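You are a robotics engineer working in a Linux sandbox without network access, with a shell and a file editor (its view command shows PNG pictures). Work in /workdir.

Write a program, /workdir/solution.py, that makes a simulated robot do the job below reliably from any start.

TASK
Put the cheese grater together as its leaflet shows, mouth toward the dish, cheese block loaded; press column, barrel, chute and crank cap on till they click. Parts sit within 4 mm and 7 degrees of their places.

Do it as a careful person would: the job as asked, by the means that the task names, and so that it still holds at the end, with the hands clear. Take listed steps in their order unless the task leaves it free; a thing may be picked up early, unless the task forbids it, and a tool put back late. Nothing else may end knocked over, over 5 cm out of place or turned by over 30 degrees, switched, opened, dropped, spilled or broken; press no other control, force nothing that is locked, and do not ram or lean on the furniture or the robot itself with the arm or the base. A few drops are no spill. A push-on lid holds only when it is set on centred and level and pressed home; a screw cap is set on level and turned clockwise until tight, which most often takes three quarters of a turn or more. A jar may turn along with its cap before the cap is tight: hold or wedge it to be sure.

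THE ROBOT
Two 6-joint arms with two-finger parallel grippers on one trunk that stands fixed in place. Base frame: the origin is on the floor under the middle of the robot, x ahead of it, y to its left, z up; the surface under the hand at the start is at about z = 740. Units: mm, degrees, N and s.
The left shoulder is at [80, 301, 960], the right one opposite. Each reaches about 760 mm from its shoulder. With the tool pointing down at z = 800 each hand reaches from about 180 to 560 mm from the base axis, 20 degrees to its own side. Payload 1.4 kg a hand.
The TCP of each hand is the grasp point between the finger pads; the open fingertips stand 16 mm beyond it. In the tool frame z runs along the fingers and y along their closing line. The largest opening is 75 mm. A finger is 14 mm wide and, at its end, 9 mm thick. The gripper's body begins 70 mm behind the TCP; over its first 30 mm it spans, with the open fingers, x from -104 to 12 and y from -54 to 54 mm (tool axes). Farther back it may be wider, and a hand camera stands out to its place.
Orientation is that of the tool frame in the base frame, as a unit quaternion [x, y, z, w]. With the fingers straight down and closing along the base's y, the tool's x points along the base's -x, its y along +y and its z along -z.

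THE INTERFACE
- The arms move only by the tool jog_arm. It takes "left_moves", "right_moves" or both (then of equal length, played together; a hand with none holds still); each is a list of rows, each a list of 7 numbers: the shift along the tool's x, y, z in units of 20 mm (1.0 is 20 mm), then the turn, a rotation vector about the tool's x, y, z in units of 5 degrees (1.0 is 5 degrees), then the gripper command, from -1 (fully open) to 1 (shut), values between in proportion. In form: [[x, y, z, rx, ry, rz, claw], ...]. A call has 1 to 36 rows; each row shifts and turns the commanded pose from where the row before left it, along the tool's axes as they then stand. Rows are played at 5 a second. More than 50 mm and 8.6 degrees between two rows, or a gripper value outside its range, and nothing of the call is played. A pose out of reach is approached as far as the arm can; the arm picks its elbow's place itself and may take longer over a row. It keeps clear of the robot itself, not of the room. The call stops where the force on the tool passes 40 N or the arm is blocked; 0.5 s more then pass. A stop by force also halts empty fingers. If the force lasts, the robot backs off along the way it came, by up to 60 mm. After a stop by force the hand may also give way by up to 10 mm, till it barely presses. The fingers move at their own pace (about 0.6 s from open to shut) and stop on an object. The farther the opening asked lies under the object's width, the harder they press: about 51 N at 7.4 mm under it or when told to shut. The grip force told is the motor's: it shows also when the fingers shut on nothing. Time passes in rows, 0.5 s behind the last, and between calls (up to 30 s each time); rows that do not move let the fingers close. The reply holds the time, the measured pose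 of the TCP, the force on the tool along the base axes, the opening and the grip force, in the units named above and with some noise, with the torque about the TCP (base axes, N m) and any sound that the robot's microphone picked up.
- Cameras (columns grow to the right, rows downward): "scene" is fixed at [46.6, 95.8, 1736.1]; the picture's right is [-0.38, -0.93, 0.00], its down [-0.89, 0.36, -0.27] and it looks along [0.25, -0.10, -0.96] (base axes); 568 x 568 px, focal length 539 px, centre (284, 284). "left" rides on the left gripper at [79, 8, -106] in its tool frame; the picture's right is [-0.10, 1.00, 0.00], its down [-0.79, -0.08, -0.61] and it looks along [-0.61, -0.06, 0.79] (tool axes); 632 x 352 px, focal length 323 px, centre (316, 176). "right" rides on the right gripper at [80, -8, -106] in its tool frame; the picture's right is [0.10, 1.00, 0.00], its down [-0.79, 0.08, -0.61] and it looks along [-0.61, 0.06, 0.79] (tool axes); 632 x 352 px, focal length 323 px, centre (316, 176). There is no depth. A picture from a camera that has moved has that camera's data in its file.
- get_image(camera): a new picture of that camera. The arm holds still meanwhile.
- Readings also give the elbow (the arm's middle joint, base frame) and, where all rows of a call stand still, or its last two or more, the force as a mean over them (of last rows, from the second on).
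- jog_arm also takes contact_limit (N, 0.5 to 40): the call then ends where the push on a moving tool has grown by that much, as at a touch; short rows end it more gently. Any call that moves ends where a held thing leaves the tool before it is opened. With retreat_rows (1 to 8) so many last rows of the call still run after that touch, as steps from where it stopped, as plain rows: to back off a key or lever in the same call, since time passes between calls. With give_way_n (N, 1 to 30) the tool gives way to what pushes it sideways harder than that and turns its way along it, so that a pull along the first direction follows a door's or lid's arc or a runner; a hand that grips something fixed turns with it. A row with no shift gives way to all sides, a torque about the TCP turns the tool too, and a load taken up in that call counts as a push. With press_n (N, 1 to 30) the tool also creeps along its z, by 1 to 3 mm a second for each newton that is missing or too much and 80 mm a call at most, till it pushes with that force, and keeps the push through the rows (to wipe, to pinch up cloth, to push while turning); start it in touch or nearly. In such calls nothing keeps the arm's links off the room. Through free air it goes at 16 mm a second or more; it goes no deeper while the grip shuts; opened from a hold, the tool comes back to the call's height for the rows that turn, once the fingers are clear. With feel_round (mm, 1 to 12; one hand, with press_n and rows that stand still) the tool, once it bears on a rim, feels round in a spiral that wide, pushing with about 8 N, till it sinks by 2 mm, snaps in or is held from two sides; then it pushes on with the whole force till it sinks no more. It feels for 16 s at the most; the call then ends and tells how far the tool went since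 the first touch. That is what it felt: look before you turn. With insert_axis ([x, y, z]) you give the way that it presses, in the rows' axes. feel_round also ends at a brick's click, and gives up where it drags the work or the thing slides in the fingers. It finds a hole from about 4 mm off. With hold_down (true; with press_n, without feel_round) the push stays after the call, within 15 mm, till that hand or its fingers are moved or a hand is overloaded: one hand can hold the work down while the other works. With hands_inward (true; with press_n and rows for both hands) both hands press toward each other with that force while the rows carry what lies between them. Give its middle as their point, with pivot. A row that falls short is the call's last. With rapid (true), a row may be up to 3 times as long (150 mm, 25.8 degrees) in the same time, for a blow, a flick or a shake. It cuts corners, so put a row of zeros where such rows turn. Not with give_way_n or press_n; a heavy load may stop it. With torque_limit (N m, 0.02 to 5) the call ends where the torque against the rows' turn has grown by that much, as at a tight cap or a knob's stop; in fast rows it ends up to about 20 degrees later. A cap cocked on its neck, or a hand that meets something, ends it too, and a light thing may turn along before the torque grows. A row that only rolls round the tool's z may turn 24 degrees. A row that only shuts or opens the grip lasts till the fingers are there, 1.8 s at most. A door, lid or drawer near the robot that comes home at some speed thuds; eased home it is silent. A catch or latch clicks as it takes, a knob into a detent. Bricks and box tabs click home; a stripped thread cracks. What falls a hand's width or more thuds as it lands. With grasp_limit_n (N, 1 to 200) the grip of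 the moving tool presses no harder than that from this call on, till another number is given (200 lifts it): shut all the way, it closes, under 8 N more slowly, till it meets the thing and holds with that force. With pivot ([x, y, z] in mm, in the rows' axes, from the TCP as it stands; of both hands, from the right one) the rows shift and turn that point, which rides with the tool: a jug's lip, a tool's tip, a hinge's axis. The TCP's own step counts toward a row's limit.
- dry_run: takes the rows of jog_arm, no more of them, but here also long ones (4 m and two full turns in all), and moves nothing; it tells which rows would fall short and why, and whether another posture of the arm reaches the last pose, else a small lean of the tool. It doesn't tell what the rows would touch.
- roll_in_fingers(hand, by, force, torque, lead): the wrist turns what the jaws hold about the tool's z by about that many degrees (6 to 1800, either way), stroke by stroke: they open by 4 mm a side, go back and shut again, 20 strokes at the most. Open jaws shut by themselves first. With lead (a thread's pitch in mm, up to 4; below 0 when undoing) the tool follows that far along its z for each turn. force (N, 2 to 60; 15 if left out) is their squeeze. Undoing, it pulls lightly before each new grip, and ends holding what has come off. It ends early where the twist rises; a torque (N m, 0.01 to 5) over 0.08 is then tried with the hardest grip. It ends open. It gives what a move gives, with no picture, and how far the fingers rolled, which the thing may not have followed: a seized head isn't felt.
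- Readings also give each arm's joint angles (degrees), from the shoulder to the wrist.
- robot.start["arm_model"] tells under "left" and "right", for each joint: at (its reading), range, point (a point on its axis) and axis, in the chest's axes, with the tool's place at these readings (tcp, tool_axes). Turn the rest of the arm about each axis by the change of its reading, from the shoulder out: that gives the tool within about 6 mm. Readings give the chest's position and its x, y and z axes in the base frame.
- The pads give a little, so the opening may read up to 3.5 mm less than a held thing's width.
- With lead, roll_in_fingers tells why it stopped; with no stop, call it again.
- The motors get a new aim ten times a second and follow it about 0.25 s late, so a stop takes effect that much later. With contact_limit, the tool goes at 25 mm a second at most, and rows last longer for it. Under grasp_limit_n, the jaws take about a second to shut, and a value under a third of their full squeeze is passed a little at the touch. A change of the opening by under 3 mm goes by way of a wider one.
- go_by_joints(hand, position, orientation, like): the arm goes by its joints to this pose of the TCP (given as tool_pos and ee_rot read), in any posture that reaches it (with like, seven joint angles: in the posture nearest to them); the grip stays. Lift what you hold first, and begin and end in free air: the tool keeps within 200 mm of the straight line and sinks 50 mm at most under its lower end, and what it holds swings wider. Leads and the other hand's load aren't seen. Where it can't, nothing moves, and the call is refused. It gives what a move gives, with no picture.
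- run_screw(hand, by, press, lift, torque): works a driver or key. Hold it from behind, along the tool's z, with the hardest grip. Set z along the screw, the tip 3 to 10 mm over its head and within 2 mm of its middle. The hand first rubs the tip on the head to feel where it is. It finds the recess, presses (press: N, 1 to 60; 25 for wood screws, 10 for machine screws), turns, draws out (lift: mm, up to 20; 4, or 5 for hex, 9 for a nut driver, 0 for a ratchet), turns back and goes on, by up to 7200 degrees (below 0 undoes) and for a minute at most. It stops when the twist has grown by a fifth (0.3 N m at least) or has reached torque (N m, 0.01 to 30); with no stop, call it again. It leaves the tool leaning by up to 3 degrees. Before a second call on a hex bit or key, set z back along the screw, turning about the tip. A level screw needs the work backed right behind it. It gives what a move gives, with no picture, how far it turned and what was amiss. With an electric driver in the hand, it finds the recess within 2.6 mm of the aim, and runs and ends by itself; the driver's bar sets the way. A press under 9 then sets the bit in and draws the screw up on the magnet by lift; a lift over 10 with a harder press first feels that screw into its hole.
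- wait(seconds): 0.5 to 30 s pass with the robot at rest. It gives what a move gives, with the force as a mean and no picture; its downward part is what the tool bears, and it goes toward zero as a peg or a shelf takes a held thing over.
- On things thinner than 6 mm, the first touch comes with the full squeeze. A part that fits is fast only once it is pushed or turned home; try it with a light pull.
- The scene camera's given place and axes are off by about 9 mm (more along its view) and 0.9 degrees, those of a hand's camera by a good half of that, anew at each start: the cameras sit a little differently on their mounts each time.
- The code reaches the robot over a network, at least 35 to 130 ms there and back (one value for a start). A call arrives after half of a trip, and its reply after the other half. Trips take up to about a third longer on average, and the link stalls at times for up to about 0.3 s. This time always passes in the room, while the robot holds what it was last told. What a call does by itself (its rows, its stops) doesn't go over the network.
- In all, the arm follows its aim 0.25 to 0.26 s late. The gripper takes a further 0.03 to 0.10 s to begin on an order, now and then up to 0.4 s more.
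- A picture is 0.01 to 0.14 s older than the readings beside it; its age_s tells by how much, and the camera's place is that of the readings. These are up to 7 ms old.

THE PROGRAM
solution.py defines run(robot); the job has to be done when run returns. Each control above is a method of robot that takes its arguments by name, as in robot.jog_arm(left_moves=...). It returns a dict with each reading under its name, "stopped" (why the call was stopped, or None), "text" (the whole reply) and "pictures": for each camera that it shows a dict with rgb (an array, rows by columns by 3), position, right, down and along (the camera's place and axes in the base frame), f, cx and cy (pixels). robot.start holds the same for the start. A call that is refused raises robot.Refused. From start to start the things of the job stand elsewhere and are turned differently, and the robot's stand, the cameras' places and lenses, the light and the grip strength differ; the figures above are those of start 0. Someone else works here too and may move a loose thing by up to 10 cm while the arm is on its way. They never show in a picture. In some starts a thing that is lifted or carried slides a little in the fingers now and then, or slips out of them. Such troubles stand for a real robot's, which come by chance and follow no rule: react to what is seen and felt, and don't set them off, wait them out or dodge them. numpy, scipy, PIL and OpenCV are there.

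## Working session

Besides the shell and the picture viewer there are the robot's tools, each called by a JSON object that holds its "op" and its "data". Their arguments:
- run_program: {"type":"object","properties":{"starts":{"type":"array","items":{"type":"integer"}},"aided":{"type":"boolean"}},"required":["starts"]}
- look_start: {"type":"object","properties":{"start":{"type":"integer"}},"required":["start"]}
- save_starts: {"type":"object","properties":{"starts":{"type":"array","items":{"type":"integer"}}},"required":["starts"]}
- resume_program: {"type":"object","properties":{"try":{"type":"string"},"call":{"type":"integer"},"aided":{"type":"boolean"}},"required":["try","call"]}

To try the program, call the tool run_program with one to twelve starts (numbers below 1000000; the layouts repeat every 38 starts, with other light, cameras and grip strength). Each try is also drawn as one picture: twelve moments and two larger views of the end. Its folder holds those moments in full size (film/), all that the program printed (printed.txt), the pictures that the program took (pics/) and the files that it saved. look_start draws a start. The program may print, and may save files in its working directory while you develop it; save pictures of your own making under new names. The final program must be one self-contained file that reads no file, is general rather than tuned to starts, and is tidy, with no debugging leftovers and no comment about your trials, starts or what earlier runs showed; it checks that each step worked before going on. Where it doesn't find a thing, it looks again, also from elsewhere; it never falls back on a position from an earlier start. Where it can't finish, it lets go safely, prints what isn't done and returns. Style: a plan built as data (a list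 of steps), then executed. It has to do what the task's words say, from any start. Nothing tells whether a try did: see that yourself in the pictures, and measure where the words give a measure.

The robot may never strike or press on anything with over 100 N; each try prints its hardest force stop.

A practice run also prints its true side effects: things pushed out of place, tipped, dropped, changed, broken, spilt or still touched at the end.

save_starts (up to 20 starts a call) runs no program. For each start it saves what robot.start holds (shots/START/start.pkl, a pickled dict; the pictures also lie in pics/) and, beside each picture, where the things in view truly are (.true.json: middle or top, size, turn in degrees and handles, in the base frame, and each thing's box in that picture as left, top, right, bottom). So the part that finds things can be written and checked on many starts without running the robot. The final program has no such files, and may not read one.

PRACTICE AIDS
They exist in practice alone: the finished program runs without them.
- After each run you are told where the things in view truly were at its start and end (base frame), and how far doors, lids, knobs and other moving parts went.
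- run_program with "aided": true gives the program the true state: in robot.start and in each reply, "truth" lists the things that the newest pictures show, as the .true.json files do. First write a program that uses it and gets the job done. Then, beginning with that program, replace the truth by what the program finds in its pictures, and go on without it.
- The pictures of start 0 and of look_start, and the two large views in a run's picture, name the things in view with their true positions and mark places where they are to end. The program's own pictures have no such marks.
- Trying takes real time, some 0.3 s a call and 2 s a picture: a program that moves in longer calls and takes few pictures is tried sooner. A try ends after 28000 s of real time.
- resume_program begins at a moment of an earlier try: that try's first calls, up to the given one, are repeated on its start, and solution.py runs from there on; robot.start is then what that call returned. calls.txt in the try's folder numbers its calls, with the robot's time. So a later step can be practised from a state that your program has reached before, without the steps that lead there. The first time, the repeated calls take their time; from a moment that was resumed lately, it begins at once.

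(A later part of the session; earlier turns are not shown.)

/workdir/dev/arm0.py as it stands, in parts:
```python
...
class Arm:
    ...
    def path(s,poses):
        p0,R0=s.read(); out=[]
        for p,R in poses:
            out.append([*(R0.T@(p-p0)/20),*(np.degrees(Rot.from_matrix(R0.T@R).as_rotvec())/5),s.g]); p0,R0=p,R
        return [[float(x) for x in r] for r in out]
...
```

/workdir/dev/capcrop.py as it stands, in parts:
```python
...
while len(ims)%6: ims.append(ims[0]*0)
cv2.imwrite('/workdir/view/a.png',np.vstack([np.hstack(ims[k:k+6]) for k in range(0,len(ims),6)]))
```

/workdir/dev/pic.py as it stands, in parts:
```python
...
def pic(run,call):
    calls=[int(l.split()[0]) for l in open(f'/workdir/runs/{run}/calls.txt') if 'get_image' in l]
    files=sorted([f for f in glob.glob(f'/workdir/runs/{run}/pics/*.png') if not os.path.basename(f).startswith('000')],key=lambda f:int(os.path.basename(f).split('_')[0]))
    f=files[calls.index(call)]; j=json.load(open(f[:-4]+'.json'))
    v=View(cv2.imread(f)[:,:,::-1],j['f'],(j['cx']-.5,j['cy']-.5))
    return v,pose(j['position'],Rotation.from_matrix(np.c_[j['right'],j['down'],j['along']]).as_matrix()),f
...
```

{"op": "run_program", "data": {"starts": [300,301,302,303,304,305,306,307,308,309,310,311], "aided": false}}

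```text
start 300: the program ran to its end; ended at 1294 s after 979 calls; force stops 0; side effects: none; picture: runs/038_start300/film.png
truly, at the start (base frame, mm): grater foot middle [279.0, 100.0, 758.0], turned -94.0 degrees; cheese dish middle [461.0, 85.0, 757.0], turned 100.0 degrees; grater drum middle [516.0, 227.0, 788.0], turned -111.0 degrees; grater crank middle [339.0, -82.0, 759.0], turned -138.0 degrees; cheese block middle [416.0, -55.0, 758.0], turned 73.0 degrees; cheese pusher middle [253.0, -89.0, 771.0], turned 43.0 degrees; grater column middle [309.0, 292.0, 774.0], turned 176.0 degrees; grater barrel middle [425.0, 219.0, 783.0], turned -166.0 degrees; crank cap middle [473.0, -58.0, 747.0], turned -158.0 degrees; feed chute middle [421.0, -117.0, 761.0], turned 104.0 degrees; cast iron pot middle [335.0, -485.0, 778.0], turned -90.0 degrees; mill hopper middle [365.0, -280.0, 770.0], turned 0.0 degrees; cross bar middle [530.0, -460.0, 751.0], turned -180.0 degrees; sieve disc middle [300.0, -665.0, 751.0], turned 90.0 degrees; mill paddle middle [435.0, -670.0, 786.0], turned 120.0 degrees; mill crank middle [535.0, -641.0, 760.0], turned -90.0 degrees
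truly, at the end (base frame, mm): grater foot middle [279.0, 100.0, 758.0], turned -94.0 degrees; cheese dish middle [281.0, 135.0, 770.0], turned -54.0 degrees; grater drum middle [276.0, 52.0, 860.0], turned 176.0 degrees; grater crank middle [272.0, 6.0, 834.0], turned 83.0 degrees; cheese pusher middle [276.0, 55.0, 952.0], turned 87.0 degrees; grater barrel middle [276.0, 59.0, 856.0], turned -94.0 degrees; crank cap middle [272.0, 6.0, 860.0], turned -4.0 degrees; feed chute middle [276.0, 55.0, 914.0], turned 87.0 degrees; mill hopper middle [365.0, -280.0, 770.0], turned 0.0 degrees; cast iron pot middle [335.0, -485.0, 778.0], turned -90.0 degrees
the grater is put together

start 301: the program ran to its end; ended at 1235 s after 907 calls; force stops 0; side effects: none; picture: runs/038_start301/film.png
truly, at the start (base frame, mm): grater foot middle [274.0, 79.0, 758.0], turned -95.0 degrees; cheese dish middle [428.0, 70.0, 757.0], turned -14.0 degrees; grater drum middle [557.0, 212.0, 788.0], turned -168.0 degrees; grater crank middle [443.0, 211.0, 759.0], turned -80.0 degrees; cheese block middle [319.0, -57.0, 758.0], turned 117.0 degrees; cheese pusher middle [562.0, -18.0, 771.0], turned 29.0 degrees; grater column middle [375.0, 158.0, 774.0], turned -20.0 degrees; grater barrel middle [332.0, 325.0, 783.0], turned -102.0 degrees; crank cap middle [493.0, -98.0, 747.0], turned -159.0 degrees; feed chute middle [409.0, -36.0, 761.0], turned 172.0 degrees; mill hopper middle [365.0, -280.0, 770.0], turned 0.0 degrees
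truly, at the end (base frame, mm): grater foot middle [274.0, 78.0, 758.0], turned -95.0 degrees; cheese dish middle [277.0, 114.0, 770.0], turned -24.0 degrees; grater crank middle [266.0, -15.0, 834.0], turned 117.0 degrees; cheese pusher middle [269.0, 33.0, 952.0], turned -95.0 degrees; grater column middle [270.0, 34.0, 793.0], turned -95.0 degrees; grater barrel middle [270.0, 37.0, 856.0], turned -94.0 degrees; crank cap middle [266.0, -16.0, 860.0], turned -5.0 degrees; feed chute middle [270.0, 33.0, 914.0], turned -94.0 degrees; mill hopper middle [365.0, -280.0, 770.0], turned 0.0 degrees; cast iron pot middle [335.0, -485.0, 778.0], turned -90.0 degrees
the grater is put together

start 302: the program ran to its end; ended at 2139 s after 1601 calls; force stops 0; side effects: none; picture: runs/038_start302/film.png
truly, at the start (base frame, mm): grater foot middle [389.0, 179.0, 758.0], turned -97.0 degrees; cheese dish middle [366.0, 388.0, 757.0], turned -108.0 degrees; grater drum middle [574.0, 407.0, 788.0], turned -1.0 degrees; grater crank middle [659.0, 178.0, 759.0], turned -124.0 degrees; cheese block middle [482.0, 278.0, 758.0], turned -2.0 degrees; cheese pusher middle [585.0, 153.0, 771.0], turned 133.0 degrees; grater column middle [569.0, 264.0, 774.0], turned 36.0 degrees; grater barrel middle [651.0, 299.0, 783.0], turned -17.0 degrees; crank cap middle [489.0, 142.0, 747.0], turned 160.0 degrees; feed chute middle [355.0, 19.0, 761.0], turned -12.0 degrees; cast iron pot middle [435.0, -385.0, 778.0], turned -90.0 degrees; mill hopper middle [465.0, -180.0, 770.0], turned 0.0 degrees; sieve disc middle [400.0, -565.0, 751.0], turned 90.0 degrees; mill paddle middle [535.0, -570.0, 786.0], turned 120.0 degrees; cross bar middle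 [630.0, -360.0, 751.0], turned -180.0 degrees
truly, at the end (base frame, mm): grater foot middle [389.0, 179.0, 758.0], turned -97.0 degrees; cheese dish middle [394.0, 215.0, 770.0], turned 156.0 degrees; grater drum middle [384.0, 132.0, 860.0], turned -7.0 degrees; grater crank middle [382.0, 85.0, 834.0], turned 12.0 degrees; cheese pusher middle [385.0, 133.0, 952.0], turned 86.0 degrees; grater column middle [384.0, 134.0, 793.0], turned -96.0 degrees; grater barrel middle [384.0, 138.0, 856.0], turned -96.0 degrees; crank cap middle [379.0, 85.0, 860.0], turned -5.0 degrees; feed chute middle [384.0, 134.0, 914.0], turned 86.0 degrees; cast iron pot middle [435.0, -385.0, 778.0], turned -90.0 degrees; mill hopper middle [463.0, -185.0, 770.0], turned -1.0 degrees; sieve disc middle [400.0, -565.0, 751.0], turned 90.0 degrees
setback: the crank is not seen where it was
setback: the crank slipped from the fingers
setback: a move was stopped: stopped in row 1 (right hand): the held thing left the tool; the commanded pose is now the measured one
setback: the crank is not seen in the fingers
setback: the right hand met something
setback: the cap did not go in
setback: a joint of the grater has popped open
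the grater is put together

start 303: the program ran to its end; ended at 1318 s after 950 calls; force stops 0; side effects: none; picture: runs/038_start303/film.png
truly, at the start (base frame, mm): grater foot middle [328.0, 100.0, 758.0], turned -93.0 degrees; cheese dish middle [453.0, 336.0, 757.0], turned 13.0 degrees; grater drum middle [584.0, 172.0, 788.0], turned 5.0 degrees; grater crank middle [482.0, 70.0, 759.0], turned 79.0 degrees; cheese block middle [509.0, -48.0, 758.0], turned -179.0 degrees; cheese pusher middle [504.0, -105.0, 771.0], turned 13.0 degrees; grater column middle [506.0, 152.0, 774.0], turned -72.0 degrees; grater barrel middle [328.0, 270.0, 783.0], turned -173.0 degrees; crank cap middle [417.0, 86.0, 747.0], turned 26.0 degrees; feed chute middle [601.0, -50.0, 761.0], turned 112.0 degrees; cast iron pot middle [385.0, -435.0, 778.0], turned -90.0 degrees; mill hopper middle [415.0, -230.0, 770.0], turned 0.0 degrees; sieve disc middle [350.0, -615.0, 751.0], turned 90.0 degrees; mill paddle middle [485.0, -620.0, 786.0], turned 120.0 degrees; cross bar middle [580.0, -410.0, 751.0], turned -180.0 degrees
truly, at the end (base frame, mm): grater foot middle [328.0, 100.0, 758.0], turned -93.0 degrees; cheese dish middle [332.0, 135.0, 770.0], turned 9.0 degrees; grater drum middle [326.0, 52.0, 860.0], turned -3.0 degrees; grater crank middle [327.0, 6.0, 835.0], turned 15.0 degrees; cheese pusher middle [327.0, 54.0, 952.0], turned 90.0 degrees; grater column middle [326.0, 55.0, 793.0], turned 178.0 degrees; grater barrel middle [326.0, 59.0, 856.0], turned -92.0 degrees; crank cap middle [325.0, 5.0, 860.0], turned -6.0 degrees; feed chute middle [326.0, 55.0, 914.0], turned 90.0 degrees; mill hopper middle [415.0, -230.0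, 770.0], turned 0.0 degrees; cast iron pot middle [385.0, -435.0, 778.0], turned -90.0 degrees
setback: the cheese is not seen where it was
the grater is put together

start 304: the program ran to its end; ended at 1103 s after 865 calls; force stops 0; side effects: none; picture: runs/038_start304/film.png
truly, at the start (base frame, mm): grater foot middle [272.0, 101.0, 758.0], turned -90.0 degrees; cheese dish middle [391.0, 176.0, 757.0], turned 102.0 degrees; grater drum middle [517.0, 74.0, 788.0], turned -111.0 degrees; grater crank middle [414.0, -1.0, 759.0], turned 148.0 degrees; cheese block middle [311.0, -155.0, 758.0], turned 77.0 degrees; cheese pusher middle [517.0, -130.0, 771.0], turned 15.0 degrees; grater column middle [254.0, 239.0, 774.0], turned 165.0 degrees; grater barrel middle [518.0, 299.0, 783.0], turned -96.0 degrees; crank cap middle [410.0, 351.0, 747.0], turned 65.0 degrees; feed chute middle [293.0, -88.0, 761.0], turned 164.0 degrees; cast iron pot middle [335.0, -485.0, 778.0], turned -90.0 degrees; mill hopper middle [365.0, -280.0, 770.0], turned 0.0 degrees; cross bar middle [530.0, -460.0, 751.0], turned -180.0 degrees; sieve disc middle [300.0, -665.0, 751.0], turned 90.0 degrees; mill paddle middle [435.0, -670.0, 786.0], turned 120.0 degrees; mill crank middle [535.0, -641.0, 760.0], turned -90.0 degrees
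truly, at the end (base frame, mm): grater foot middle [272.0, 101.0, 758.0], turned -90.0 degrees; cheese dish middle [273.0, 136.0, 770.0], turned 70.0 degrees; grater drum middle [272.0, 54.0, 860.0], turned -178.0 degrees; grater crank middle [276.0, 7.0, 835.0], turned 19.0 degrees; cheese pusher middle [273.0, 57.0, 952.0], turned 91.0 degrees; grater column middle [272.0, 56.0, 793.0], turned 0.0 degrees; grater barrel middle [272.0, 60.0, 856.0], turned -88.0 degrees; crank cap middle [274.0, 7.0, 861.0], turned 1.0 degrees; feed chute middle [272.0, 56.0, 914.0], turned 91.0 degrees; mill hopper middle [365.0, -280.0, 770.0], turned 0.0 degrees; cast iron pot middle [335.0, -485.0, 778.0], turned -90.0 degrees
the grater is put together

start 305: the program ran to its end; ended at 1006 s after 774 calls; force stops 0; side effects: none; picture: runs/038_start305/film.png
truly, at the start (base frame, mm): grater foot middle [399.0, 114.0, 758.0], turned -90.0 degrees; cheese dish middle [604.0, 260.0, 757.0], turned -160.0 degrees; grater drum middle [475.0, 367.0, 788.0], turned 38.0 degrees; grater crank middle [522.0, 17.0, 759.0], turned 102.0 degrees; cheese block middle [658.0, -116.0, 758.0], turned -58.0 degrees; cheese pusher middle [489.0, 90.0, 771.0], turned -2.0 degrees; grater column middle [364.0, 361.0, 774.0], turned -175.0 degrees; grater barrel middle [400.0, 275.0, 783.0], turned -164.0 degrees; crank cap middle [438.0, -4.0, 747.0], turned -174.0 degrees; feed chute middle [497.0, 215.0, 761.0], turned 15.0 degrees; cast iron pot middle [435.0, -435.0, 778.0], turned -90.0 degrees; mill hopper middle [465.0, -230.0, 770.0], turned 0.0 degrees; sieve disc middle [400.0, -615.0, 751.0], turned 90.0 degrees; mill paddle middle [535.0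, -620.0, 786.0], turned 120.0 degrees; cross bar middle [630.0, -410.0, 751.0], turned -180.0 degrees
truly, at the end (base frame, mm): grater foot middle [400.0, 114.0, 758.0], turned -90.0 degrees; cheese dish middle [401.0, 149.0, 770.0], turned -162.0 degrees; grater crank middle [405.0, 21.0, 835.0], turned 24.0 degrees; cheese pusher middle [403.0, 68.0, 952.0], turned 93.0 degrees; grater column middle [399.0, 69.0, 793.0], turned 90.0 degrees; grater barrel middle [400.0, 73.0, 856.0], turned -88.0 degrees; crank cap middle [402.0, 21.0, 861.0], turned -177.0 degrees; feed chute middle [401.0, 68.0, 914.0], turned 93.0 degrees; mill hopper middle [465.0, -230.0, 770.0], turned 0.0 degrees; cast iron pot middle [435.0, -435.0, 778.0], turned -90.0 degrees
the grater is put together

start 306: the program ran to its end; ended at 1338 s after 1054 calls; force stops 0; side effects: none; picture: runs/038_start306/film.png
truly, at the start (base frame, mm): grater foot middle [322.0, 68.0, 758.0], turned -89.0 degrees; cheese dish middle [447.0, 172.0, 757.0], turned 105.0 degrees; grater drum middle [323.0, -101.0, 788.0], turned -157.0 degrees; grater crank middle [610.0, 143.0, 759.0], turned 114.0 degrees; cheese block middle [396.0, -97.0, 758.0], turned 136.0 degrees; cheese pusher middle [618.0, -164.0, 771.0], turned -25.0 degrees; grater column middle [535.0, -33.0, 774.0], turned 165.0 degrees; grater barrel middle [346.0, 358.0, 783.0], turned -133.0 degrees; crank cap middle [564.0, -98.0, 747.0], turned 141.0 degrees; feed chute middle [447.0, 59.0, 761.0], turned -174.0 degrees; mill hopper middle [415.0, -280.0, 770.0], turned 0.0 degrees; cast iron pot middle [385.0, -485.0, 778.0], turned -90.0 degrees
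truly, at the end (base frame, mm): grater foot middle [322.0, 68.0, 758.0], turned -89.0 degrees; cheese dish middle [322.0, 103.0, 770.0], turned 9.0 degrees; grater drum middle [323.0, 20.0, 860.0], turned 3.0 degrees; grater crank middle [325.0, -26.0, 834.0], turned 24.0 degrees; cheese block middle [322.0, 22.0, 903.0], turned 90.0 degrees; cheese pusher middle [325.0, 22.0, 952.0], turned 90.0 degrees; grater column middle [323.0, 23.0, 793.0], turned 90.0 degrees; grater barrel middle [323.0, 27.0, 856.0], turned -91.0 degrees; crank cap middle [323.0, -27.0, 860.0], turned -179.0 degrees; feed chute middle [323.0, 22.0, 914.0], turned -90.0 degrees; mill hopper middle [415.0, -280.0, 770.0], turned 0.0 degrees; cast iron pot middle [385.0, -485.0, 778.0], turned -90.0 degrees
setback: the dish is not seen where it was
setback: a joint of the grater has popped open
the grater is put together

start 307: the program ran to its end; ended at 1490 s after 1163 calls; force stops 0; side effects: none; picture: runs/038_start307/film.png
truly, at the start (base frame, mm): grater foot middle [306.0, 130.0, 758.0], turned -94.0 degrees; cheese dish middle [389.0, 303.0, 757.0], turned 7.0 degrees; grater drum middle [428.0, 64.0, 788.0], turned -79.0 degrees; grater crank middle [458.0, -80.0, 759.0], turned -74.0 degrees; cheese block middle [492.0, 253.0, 758.0], turned 75.0 degrees; cheese pusher middle [369.0, -12.0, 771.0], turned 41.0 degrees; grater column middle [218.0, 189.0, 774.0], turned -90.0 degrees; grater barrel middle [509.0, 396.0, 783.0], turned -175.0 degrees; crank cap middle [428.0, 207.0, 747.0], turned -48.0 degrees; feed chute middle [295.0, -71.0, 761.0], turned 173.0 degrees; mill hopper middle [365.0, -230.0, 770.0], turned 0.0 degrees
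truly, at the end (base frame, mm): grater foot middle [305.0, 130.0, 758.0], turned -93.0 degrees; cheese dish middle [308.0, 165.0, 770.0], turned -89.0 degrees; grater drum middle [303.0, 82.0, 860.0], turned -6.0 degrees; grater crank middle [307.0, 36.0, 835.0], turned 14.0 degrees; cheese pusher middle [305.0, 87.0, 952.0], turned 90.0 degrees; grater column middle [303.0, 85.0, 793.0], turned -92.0 degrees; grater barrel middle [303.0, 89.0, 856.0], turned -89.0 degrees; crank cap middle [304.0, 36.0, 861.0], turned -179.0 degrees; feed chute middle [303.0, 86.0, 914.0], turned -90.0 degrees; mill hopper middle [365.0, -230.0, 770.0], turned 0.0 degrees; cast iron pot middle [335.0, -435.0, 778.0], turned -90.0 degrees; cross bar middle [530.0, -410.0, 751.0], turned -180.0 degrees
setback: a joint of the grater has popped open
the grater is put together

start 308: the program ran to its end; ended at 1138 s after 901 calls; force stops 0; side effects: none; picture: runs/038_start308/film.png
truly, at the start (base frame, mm): grater foot middle [314.0, 23.0, 758.0], turned -70.0 degrees; cheese dish middle [450.0, 72.0, 757.0], turned -179.0 degrees; grater drum middle [557.0, 251.0, 788.0], turned -175.0 degrees; grater crank middle [561.0, 2.0, 759.0], turned 131.0 degrees; cheese block middle [351.0, -129.0, 758.0], turned 79.0 degrees; cheese pusher middle [443.0, 181.0, 771.0], turned 25.0 degrees; grater column middle [465.0, 310.0, 774.0], turned -54.0 degrees; grater barrel middle [360.0, 357.0, 783.0], turned 137.0 degrees; crank cap middle [421.0, -105.0, 747.0], turned 128.0 degrees; feed chute middle [278.0, -158.0, 761.0], turned 4.0 degrees; mill hopper middle [365.0, -280.0, 770.0], turned 0.0 degrees; cheese grater leaflet middle [720.0, 72.0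, 873.0], turned -89.0 degrees
truly, at the end (base frame, mm): grater foot middle [315.0, 23.0, 758.0], turned -70.0 degrees; cheese dish middle [303.0, 58.0, 770.0], turned -78.0 degrees; grater drum middle [331.0, -22.0, 860.0], turned -160.0 degrees; grater crank middle [350.0, -64.0, 835.0], turned 46.0 degrees; cheese pusher middle [332.0, -20.0, 952.0], turned -69.0 degrees; grater column middle [330.0, -19.0, 793.0], turned -160.0 degrees; grater barrel middle [329.0, -16.0, 856.0], turned -69.0 degrees; crank cap middle [348.0, -66.0, 860.0], turned 21.0 degrees; feed chute middle [331.0, -20.0, 914.0], turned -69.0 degrees; mill hopper middle [365.0, -280.0, 770.0], turned 0.0 degrees; cast iron pot middle [335.0, -485.0, 778.0], turned -90.0 degrees
the grater is put together

start 309: the program ran to its end; ended at 1062 s after 844 calls; force stops 0; side effects: none; picture: runs/038_start309/film.png
truly, at the start (base frame, mm): grater foot middle [309.0, 169.0, 758.0], turned 93.0 degrees; cheese dish middle [424.0, 134.0, 757.0], turned 91.0 degrees; grater drum middle [472.0, 230.0, 788.0], turned -94.0 degrees; grater crank middle [504.0, 40.0, 759.0], turned 148.0 degrees; cheese block middle [541.0, 158.0, 758.0], turned 36.0 degrees; cheese pusher middle [321.0, -54.0, 771.0], turned 10.0 degrees; grater column middle [246.0, 0.0, 774.0], turned -82.0 degrees; grater barrel middle [362.0, 342.0, 783.0], turned 36.0 degrees; crank cap middle [239.0, 322.0, 747.0], turned -61.0 degrees; feed chute middle [395.0, -37.0, 761.0], turned 141.0 degrees; mill hopper middle [365.0, -230.0, 770.0], turned 0.0 degrees
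truly, at the end (base frame, mm): grater foot middle [314.0, 120.0, 758.0], turned 102.0 degrees; cheese dish middle [322.0, 84.0, 770.0], turned -19.0 degrees; grater drum middle [305.0, 165.0, 860.0], turned 13.0 degrees; grater crank middle [291.0, 210.0, 835.0], turned -155.0 degrees; cheese pusher middle [305.0, 164.0, 952.0], turned 103.0 degrees; grater barrel middle [306.0, 160.0, 856.0], turned 103.0 degrees; crank cap middle [294.0, 210.0, 861.0], turned -166.0 degrees; feed chute middle [305.0, 164.0, 914.0], turned 103.0 degrees; mill hopper middle [365.0, -230.0, 770.0], turned 0.0 degrees; cast iron pot middle [335.0, -435.0, 778.0], turned -90.0 degrees; cross bar middle [530.0, -410.0, 751.0], turned -180.0 degrees
the grater is put together

start 310: the program ran to its end; ended at 1076 s after 830 calls; force stops 0; side effects: none; picture: runs/038_start310/film.png
truly, at the start (base frame, mm): grater foot middle [309.0, -11.0, 758.0], turned -90.0 degrees; cheese dish middle [365.0, 145.0, 757.0], turned 105.0 degrees; grater drum middle [530.0, 181.0, 788.0], turned 80.0 degrees; grater crank middle [446.0, -50.0, 759.0], turned -103.0 degrees; cheese block middle [277.0, 128.0, 758.0], turned 168.0 degrees; cheese pusher middle [240.0, -148.0, 771.0], turned -170.0 degrees; grater column middle [461.0, 265.0, 774.0], turned -145.0 degrees; grater barrel middle [314.0, 270.0, 783.0], turned -40.0 degrees; crank cap middle [504.0, -109.0, 747.0], turned -159.0 degrees; feed chute middle [338.0, -159.0, 761.0], turned 99.0 degrees; mill hopper middle [365.0, -280.0, 770.0], turned 0.0 degrees; cheese grater leaflet middle [727.0, 2.0, 873.0], turned -91.0 degrees
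truly, at the end (base frame, mm): grater foot middle [309.0, -11.0, 758.0], turned -90.0 degrees; cheese dish middle [308.0, 24.0, 770.0], turned 100.0 degrees; grater drum middle [309.0, -59.0, 860.0], turned 0.0 degrees; grater crank middle [312.0, -105.0, 835.0], turned 22.0 degrees; cheese pusher middle [311.0, -55.0, 952.0], turned 89.0 degrees; grater column middle [309.0, -56.0, 793.0], turned 90.0 degrees; grater barrel middle [310.0, -52.0, 856.0], turned -90.0 degrees; crank cap middle [310.0, -105.0, 861.0], turned 0.0 degrees; feed chute middle [310.0, -56.0, 914.0], turned 89.0 degrees; mill hopper middle [365.0, -280.0, 770.0], turned 0.0 degrees; cast iron pot middle [335.0, -485.0, 778.0], turned -90.0 degrees
the grater is put together

start 311: the program ran to its end; ended at 3142 s after 2287 calls; force stops 0; side effects: none; picture: runs/038_start311/film.png
truly, at the start (base frame, mm): grater foot middle [465.0, 163.0, 758.0], turned -88.0 degrees; cheese dish middle [643.0, 134.0, 757.0], turned 166.0 degrees; grater drum middle [491.0, 407.0, 788.0], turned 169.0 degrees; grater crank middle [507.0, 21.0, 759.0], turned -92.0 degrees; cheese block middle [380.0, -26.0, 758.0], turned -96.0 degrees; cheese pusher middle [647.0, -96.0, 771.0], turned -62.0 degrees; grater column middle [409.0, 367.0, 774.0], turned 121.0 degrees; grater barrel middle [602.0, 286.0, 783.0], turned -62.0 degrees; crank cap middle [429.0, -82.0, 747.0], turned 80.0 degrees; feed chute middle [442.0, 0.0, 761.0], turned -54.0 degrees; cast iron pot middle [485.0, -435.0, 778.0], turned -90.0 degrees; mill hopper middle [515.0, -230.0, 770.0], turned 0.0 degrees; sieve disc middle [450.0, -615.0, 751.0], turned 90.0 degrees; mill paddle middle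 [585.0, -620.0, 786.0], turned 120.0 degrees; cross bar middle [680.0, -410.0, 751.0], turned -180.0 degrees
truly, at the end (base frame, mm): grater foot middle [466.0, 164.0, 758.0], turned -87.0 degrees; cheese dish middle [464.0, 201.0, 770.0], turned 103.0 degrees; grater drum middle [460.0, 184.0, 813.0], turned 30.0 degrees; grater crank middle [466.0, 58.0, 770.0], turned -88.0 degrees; cheese block middle [382.0, 289.0, 758.0], turned 180.0 degrees; cheese pusher middle [647.0, -96.0, 771.0], turned -62.0 degrees; grater column middle [468.0, 119.0, 793.0], turned 5.0 degrees; grater barrel middle [468.0, 123.0, 857.0], turned -82.0 degrees; crank cap middle [407.0, 40.0, 747.0], turned 105.0 degrees; feed chute middle [581.0, 190.0, 761.0], turned -161.0 degrees; mill hopper middle [515.0, -230.0, 770.0], turned 0.0 degrees; cast iron pot middle [485.0, -435.0, 778.0], turned -90.0 degrees
setback: the crank is not seen where it was
setback: the crank is not seen in the fingers
setback: the cap did not click
setback: the cap did not click
setback: the cap did not click
setback: the barrel is not seen where it was
setback: the cap did not click
setback: the cap did not click
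setback: the cap did not click
not done: put the cap in its place; put the chute in its place; put the cheese in its place; put the pusher in its place
```

View /workdir/runs/038_start311/film.png

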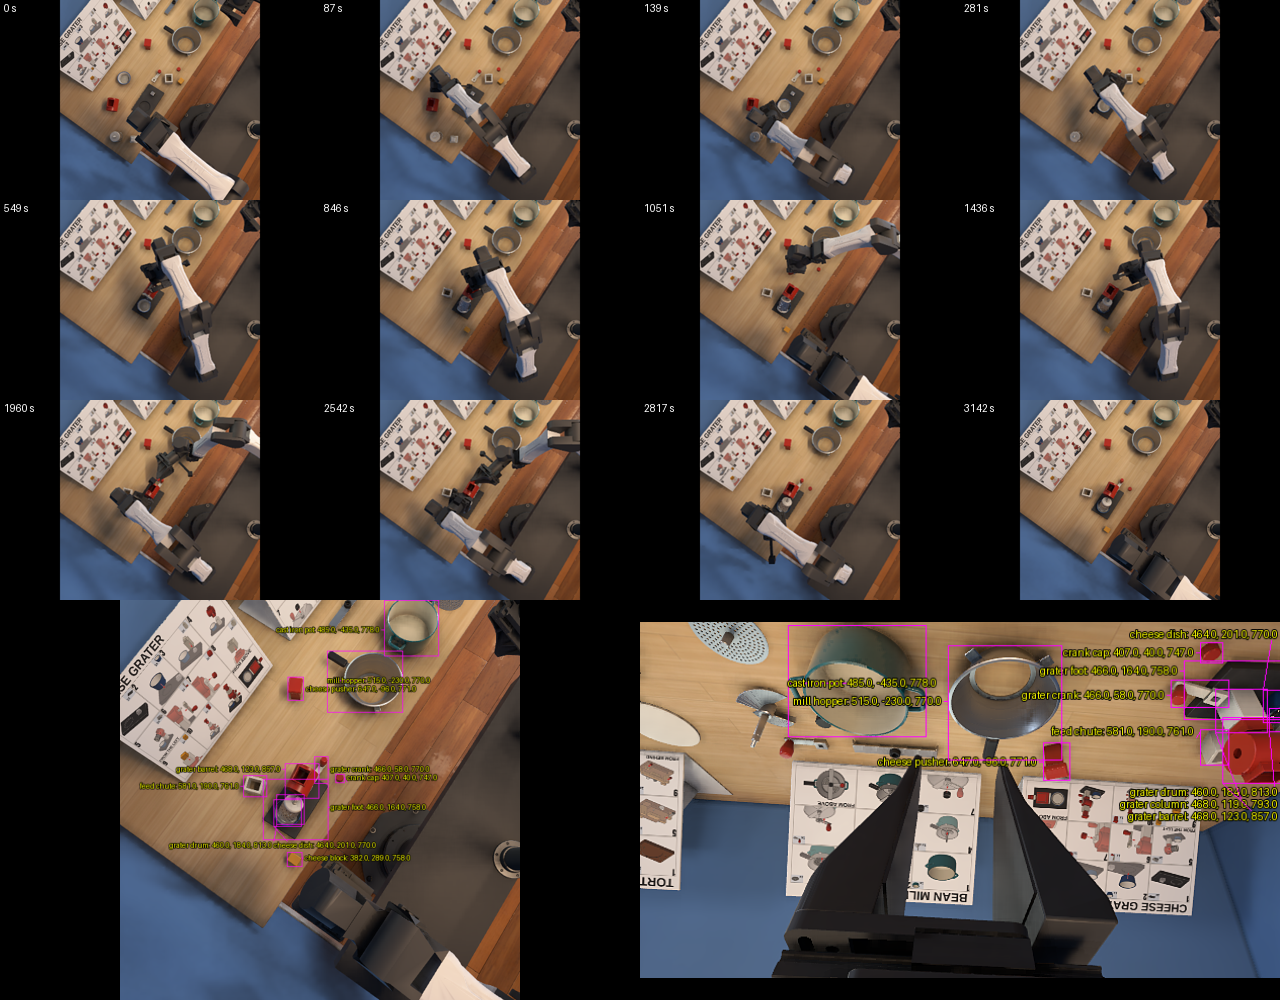

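```bash
cd /workdir; cp solution.py /tmp/solution_038.py; cp -r src /tmp/src_038; ls runs/038_start311 | head; sed -n 1,5p runs/038_start311/calls.txt | cut -c1-300; grep -n "heard\|snap\|pop" runs/038_start311/calls.txt | cut -c1-200 | head -40; ls runs/038_start311/pics | wc -l
```

```text
calls.txt
film
film.png
pics
printed.txt
solution.py
1 2.6 s jog_arm
2 3.4 s jog_arm
3 3.4 s get_image
4 5.0 s jog_arm
5 5.7 s jog_arm
762
```

```bash
cd /workdir && cat > dev/pics.py <<'E'
"""python dev/pics.py RUN list [t0 t1] | python dev/pics.py RUN call call ..."""
import sys,glob,os,cv2,numpy as np
run=sys.argv[1]
C=[(int(l.split()[0]),float(l.split()[1])) for l in open(f'/workdir/runs/{run}/calls.txt') if 'get_image' in l]
F=sorted([f for f in glob.glob(f'/workdir/runs/{run}/pics/*.png') if not os.path.basename(f).startswith('000')],key=lambda f:int(os.path.basename(f).split('_')[0]))
if sys.argv[2]=='list':
    a,b=(map(float,sys.argv[3:5]) if len(sys.argv)>3 else (0,1e9))
    print(' '.join(f"{c}{os.path.basename(f).split('_')[1][0]}@{t:.0f}" for (c,t),f in zip(C,F) if a<=t<=b))
else:
    ims=[]
    for c in map(int,sys.argv[2:]):
        k=[x for x,_ in C].index(c); im=cv2.imread(F[k]); cv2.putText(im,f"{c}{os.path.basename(F[k]).split('_')[1][0]}",(4,18),0,.6,(0,0,255),2); ims.append(im)
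    n=2 if len(ims)<=4 else 3
    while len(ims)%n: ims.append(0*ims[0])
    im=np.vstack([np.hstack(ims[i:i+n]) for i in range(0,len(ims),n)])
    cv2.imwrite('/workdir/view/a.png',im)
E
python dev/pics.py 038_start311 list 800 3200; ls runs/038_start311/pics | tail -4; grep -c get_image runs/038_start311/calls.txt
```

```text
616r@800 618r@802 635r@818 640l@832 644l@844 647l@847 651r@858 655r@862 665r@871 668r@877 671l@882 675l@892 684r@900 711r@928 715r@937 718r@942 721r@947 724r@952 727r@959 730r@965 734r@1000 765r@1033 768r@1039 772r@1052 777r@1058 786r@1068 788r@1069 791r@1075 805r@1090 810l@1113 815l@1119 825l@1130 827l@1131 830l@1138 846l@1154 850r@1166 855l@1177 858l@1185 861l@1188 865r@1198 870r@1204 883r@1217 885r@1218 888r@1223 901r@1238 905r@1248 910r@1253 920r@1263 923r@1271 926l@1275 930l@1283 938r@1290 966r@1318 970r@1328 973r@1333 976r@1337 979r@1341 982r@1347 985r@1352 990l@1370 995l@1376 1005l@1386 1007l@1388 1010l@1395 1027l@1412 1031r@1424 1036l@1436 1039l@1442 1042l@1444 1047r@1454 1052r@1460 1060r@1468 1063r@1474 1066l@1478 1070l@1487 1079r@1495 1112r@1528 1116r@1540 1119r@1546 1122r@1549 1125r@1554 1128r@1559 1131r@1564 1134r@1570 1138l@1578 1141l@1582 1144l@1588 1147l@1592 1150l@1596 1153l@1602 1156l@1608 1160r@1617 1163r@1623 1167r@1629 1172r@1634 1180r@1642 1183r@1649 1187l@1657 1192l@1669 1205r@1682 1260r@1741 1263r@1749 1275r@1762 1280l@1773 1285l@1777 1322l@1814 1324l@1816 1327l@1824 1330l@1826 1333l@1830 1337r@1837 1340r@1842 1343r@1846 1346r@1853 1350l@1863 1353l@1867 1356l@1872 1359l@1877 1362l@1882 1365l@1888 1368l@1894 1372r@1902 1375r@1908 1378r@1914 1383r@1918 1392r@1927 1395r@1934 1399l@1940 1403l@1949 1411r@1956 1460r@2009 1463r@2016 1477r@2031 1482l@2042 1488l@2047 1518l@2078 1520l@2079 1523l@2087 1526l@2090 1529l@2094 1533r@2101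 1536r@2107 1539r@2112 1542r@2117 1546l@2125 1549l@2130 1552l@2136 1555l@2140 1558l@2146 1561l@2151 1564l@2157 1568r@2166 1571r@2171 1574r@2177 1579r@2182 1588r@2190 1592r@2200 1596l@2206 1600l@2213 1608r@2220 1663r@2278 1666r@2288 1682r@2304 1687l@2314 1689l@2316 1692l@2319 1696l@2322 1724l@2350 1726l@2352 1729l@2360 1732l@2362 1735l@2365 1739r@2373 1742r@2378 1745r@2383 1748r@2389 1752l@2398 1755l@2405 1758l@2410 1761l@2414 1764l@2419 1767l@2424 1770l@2430 1774r@2439 1777r@2444 1780r@2451 1784r@2455 1792r@2463 1795r@2471 1799l@2477 1803l@2485 1813r@2494 1877r@2561 1880r@2567 1893r@2580 1895r@2582 1898r@2586 1901r@2591 1904r@2594 1907r@2599 1910r@2604 1913r@2609 1916r@2615 1920l@2623 1923l@2628 1926l@2632 1929l@2637 1932l@2641 1935l@2647 1938l@2653 1942r@2662 1945r@2668 1948r@2676 1953r@2680 1961r@2688 1964r@2695 1968l@2701 1972l@2709 1980r@2716 2045r@2784 2048r@2792 2062r@2807 2066l@2818 2069l@2823 2071l@2824 2074l@2828 2077l@2831 2080l@2836 2084r@2843 2087r@2849 2090r@2853 2093r@2859 2097l@2868 2100l@2873 2103l@2878 2106l@2883 2109l@2887 2112l@2891 2115l@2898 2119r@2908 2122r@2914 2125r@2920 2132r@2927 2140r@2935 2143r@2943 2147l@2949 2151l@2956 2162r@2966 2215r@3022 2218r@3029 2234r@3046 2236r@3047 2239r@3052 2242r@3056 2245r@3060 2248r@3066 2251r@3072 2254r@3077 2257r@3083 2261l@3093 2264l@3098 2267l@3103 2270l@3108 2273l@3112 2276l@3119 2279l@3126 2283r@3134 2286r@3138
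989_left.json
989_left.png
997_right.json
997_right.png
378
```

```bash
cd /workdir && rm -f view/a.png; python dev/pics.py 038_start311 1112 1116 1125 1183 1187 1192 1205 1260 1263 1275 1280 1285
```

```text
(no output)
```

View /workdir/view/a.png

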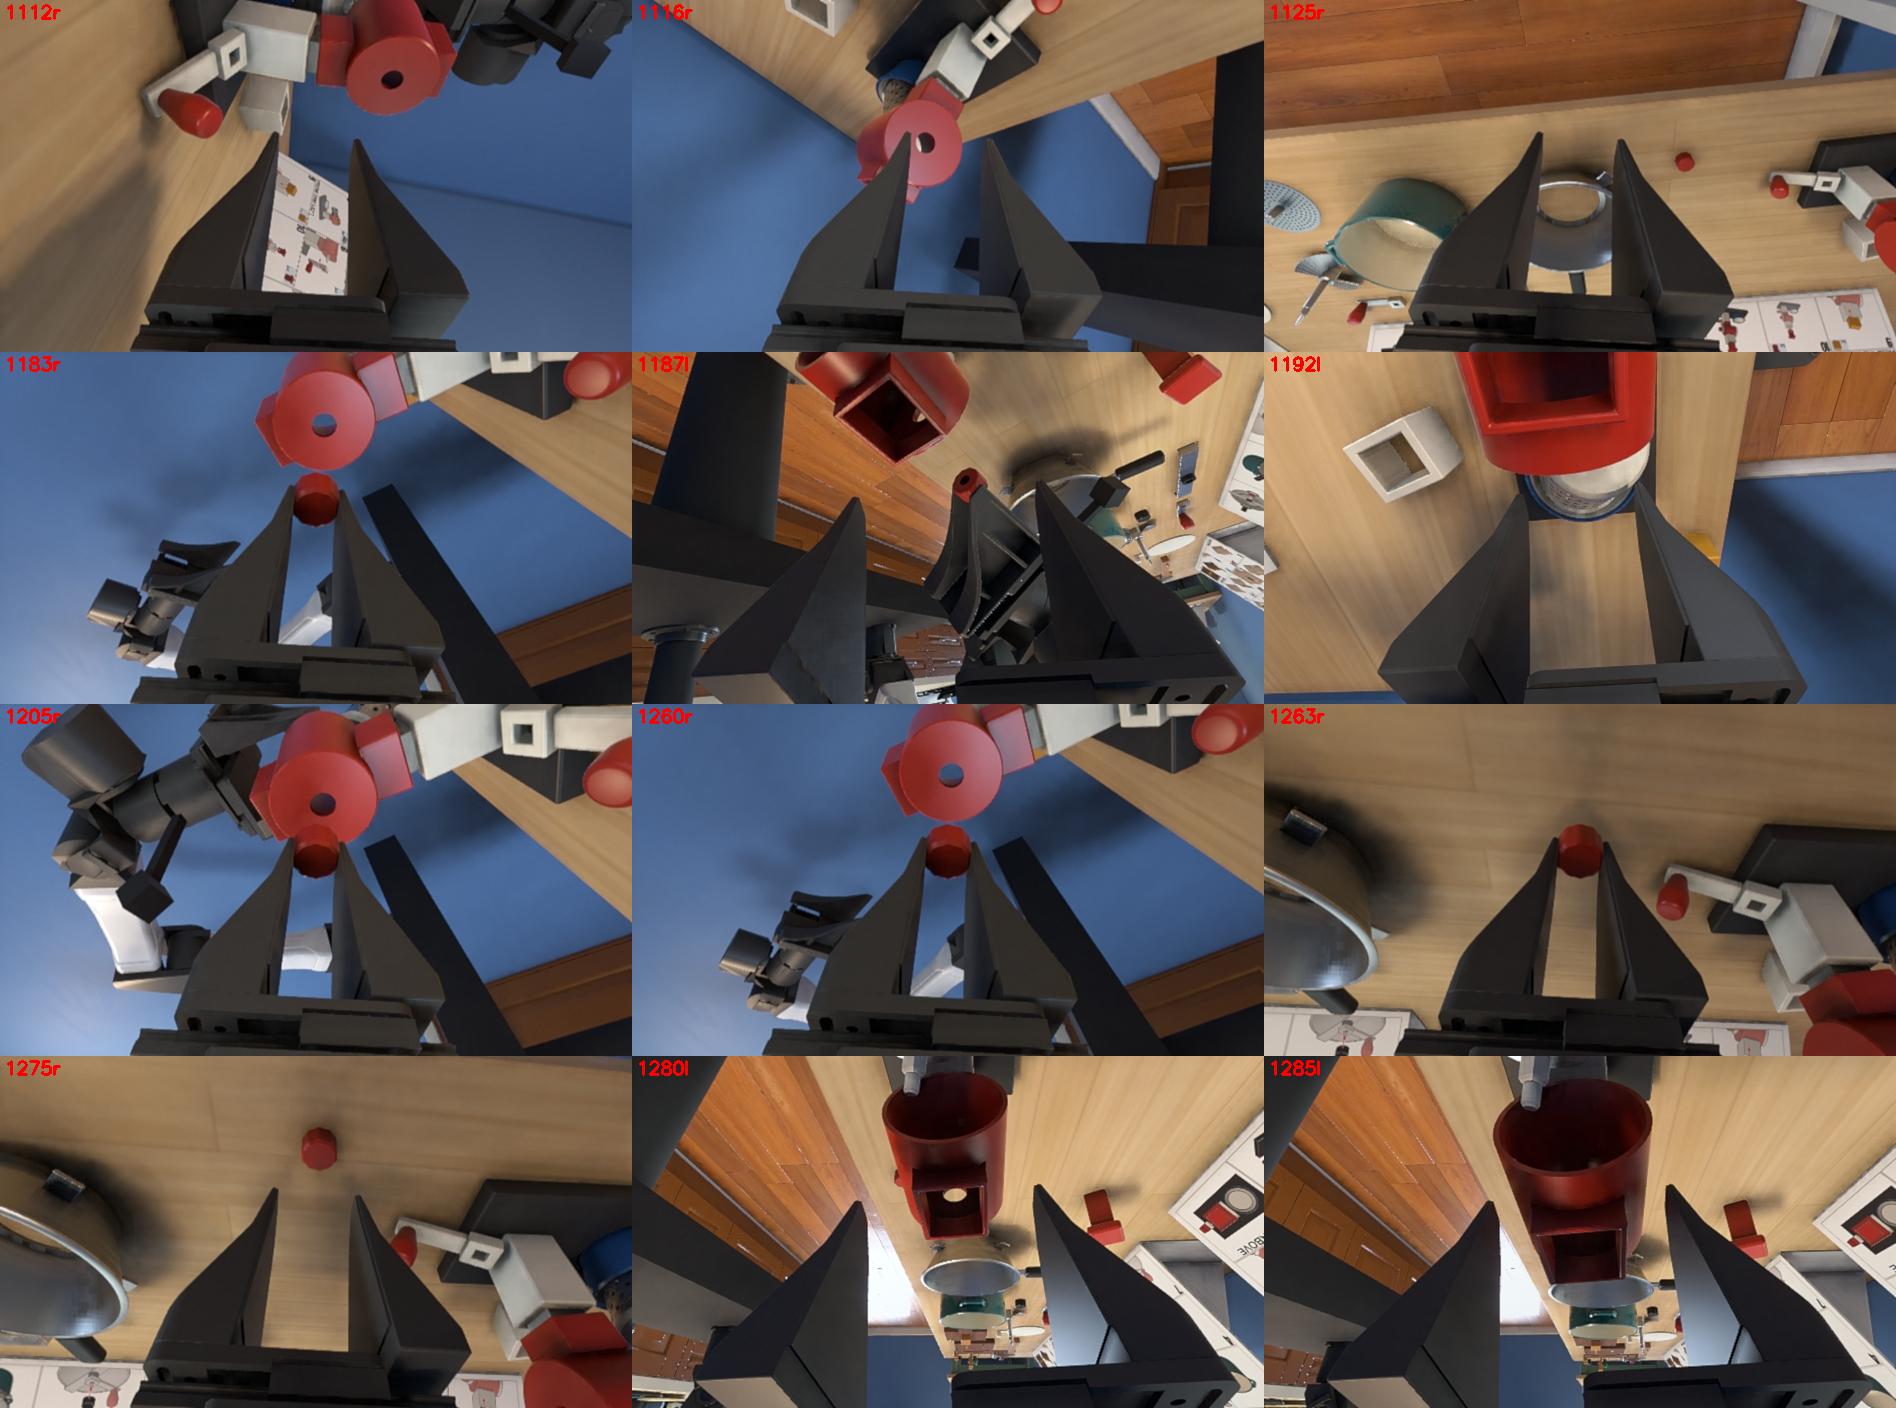

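```bash
cd /workdir && rm -f view/a.png; python dev/pics.py 038_start311 668 671 675 684 711 718 923 926 930 938 966 1079
```

```text
(no output)
```

View /workdir/view/a.png

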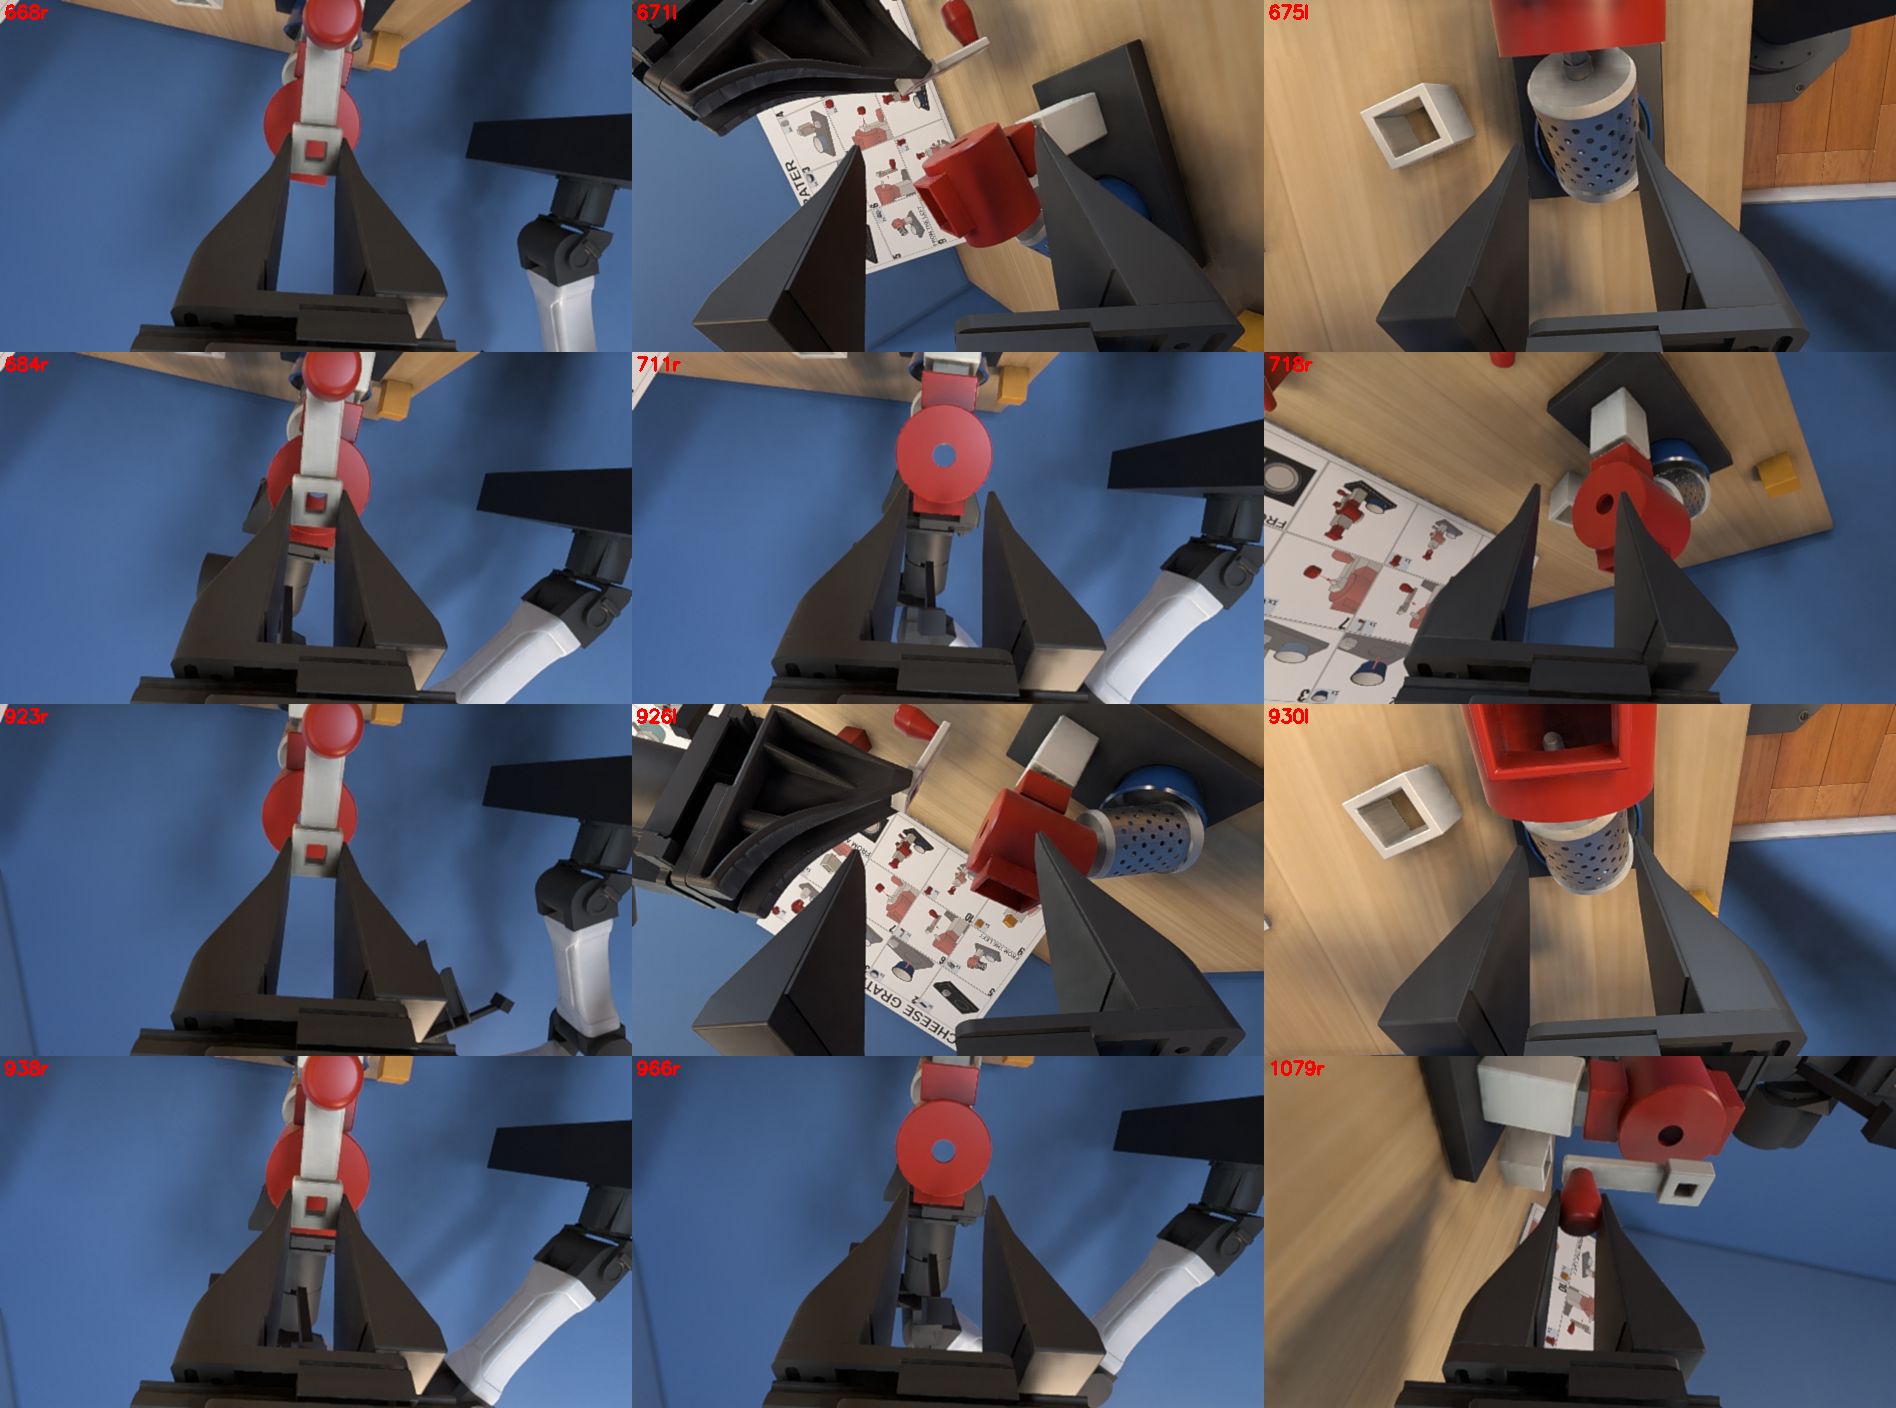

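```bash
cd /workdir && python dev/pics.py 038_start311 list 380 800; sed -n 330,420p runs/038_start311/calls.txt | awk '{printf "%s:%s%s ", $1, $2, ($4=="get_image"?"*":"")}'
```

```text
286l@383 289l@387 293l@396 297l@399 305l@407 307l@408 310l@415 323l@430 327l@436 330l@438 333l@440 337l@446 341l@450 351l@460 354l@470 357r@476 362l@483 398l@519 402l@524 421l@542 425l@548 428l@550 431l@552 435l@566 439l@570 449l@580 451l@581 454l@588 469l@604 474r@620 477r@624 482l@634 485l@636 488l@639 492l@656 498l@662 507l@672 509l@673 512l@681 528l@698 532r@709 537r@714 548r@724 550r@726 553r@729 565r@744 569r@752 574r@757 582r@765 585r@772 587r@773 589r@775 591r@776 593r@778 595r@779 597r@781 599r@783 601r@784 603r@786 605r@787 608r@796 610r@797 612r@798 614r@799
330:438.1* 331:439.6 332:440.4 333:440.5* 334:442.6 335:444.9 336:445.7 337:445.8* 338:447.5 339:448.9 340:449.6 341:449.7* 342:451.1 343:452.1 344:453.1 345:454.1 346:455.1 347:456.4 348:457.8 349:459.1 350:459.9 351:460.0* 352:469.4 353:470.2 354:470.2* 355:474.9 356:475.7 357:475.7* 358:480.5 359:481.5 360:482.4 361:483.2 362:483.3* 363:484.4 364:485.4 365:486.4 366:487.4 367:488.3 368:489.3 369:490.3 370:491.2 371:492.2 372:493.2 373:494.1 374:495.1 375:496.1 376:497.1 377:498.1 378:499.0 379:500.0 380:501.0 381:501.9 382:502.9 383:503.9 384:504.9 385:505.9 386:506.8 387:507.8 388:508.8 389:509.9 390:510.9 391:511.9 392:513.7 393:514.8 394:516.0 395:517.2 396:518.2 397:519.0 398:519.0* 399:520.7 400:522.8 401:523.5 402:523.6* 403:524.8 404:525.8 405:526.8 406:527.7 407:528.7 408:529.7 409:530.7 410:531.6 411:532.6 412:533.6 413:534.6 414:535.6 415:536.6 416:537.6 417:538.5 418:539.7 419:540.9 420:541.7 
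```

```bash
cd /workdir && rm -f view/a.png; python dev/pics.py 038_start311 351 354 357 362 398 402 421 425 428 435 474 477
```

```text
(no output)
```

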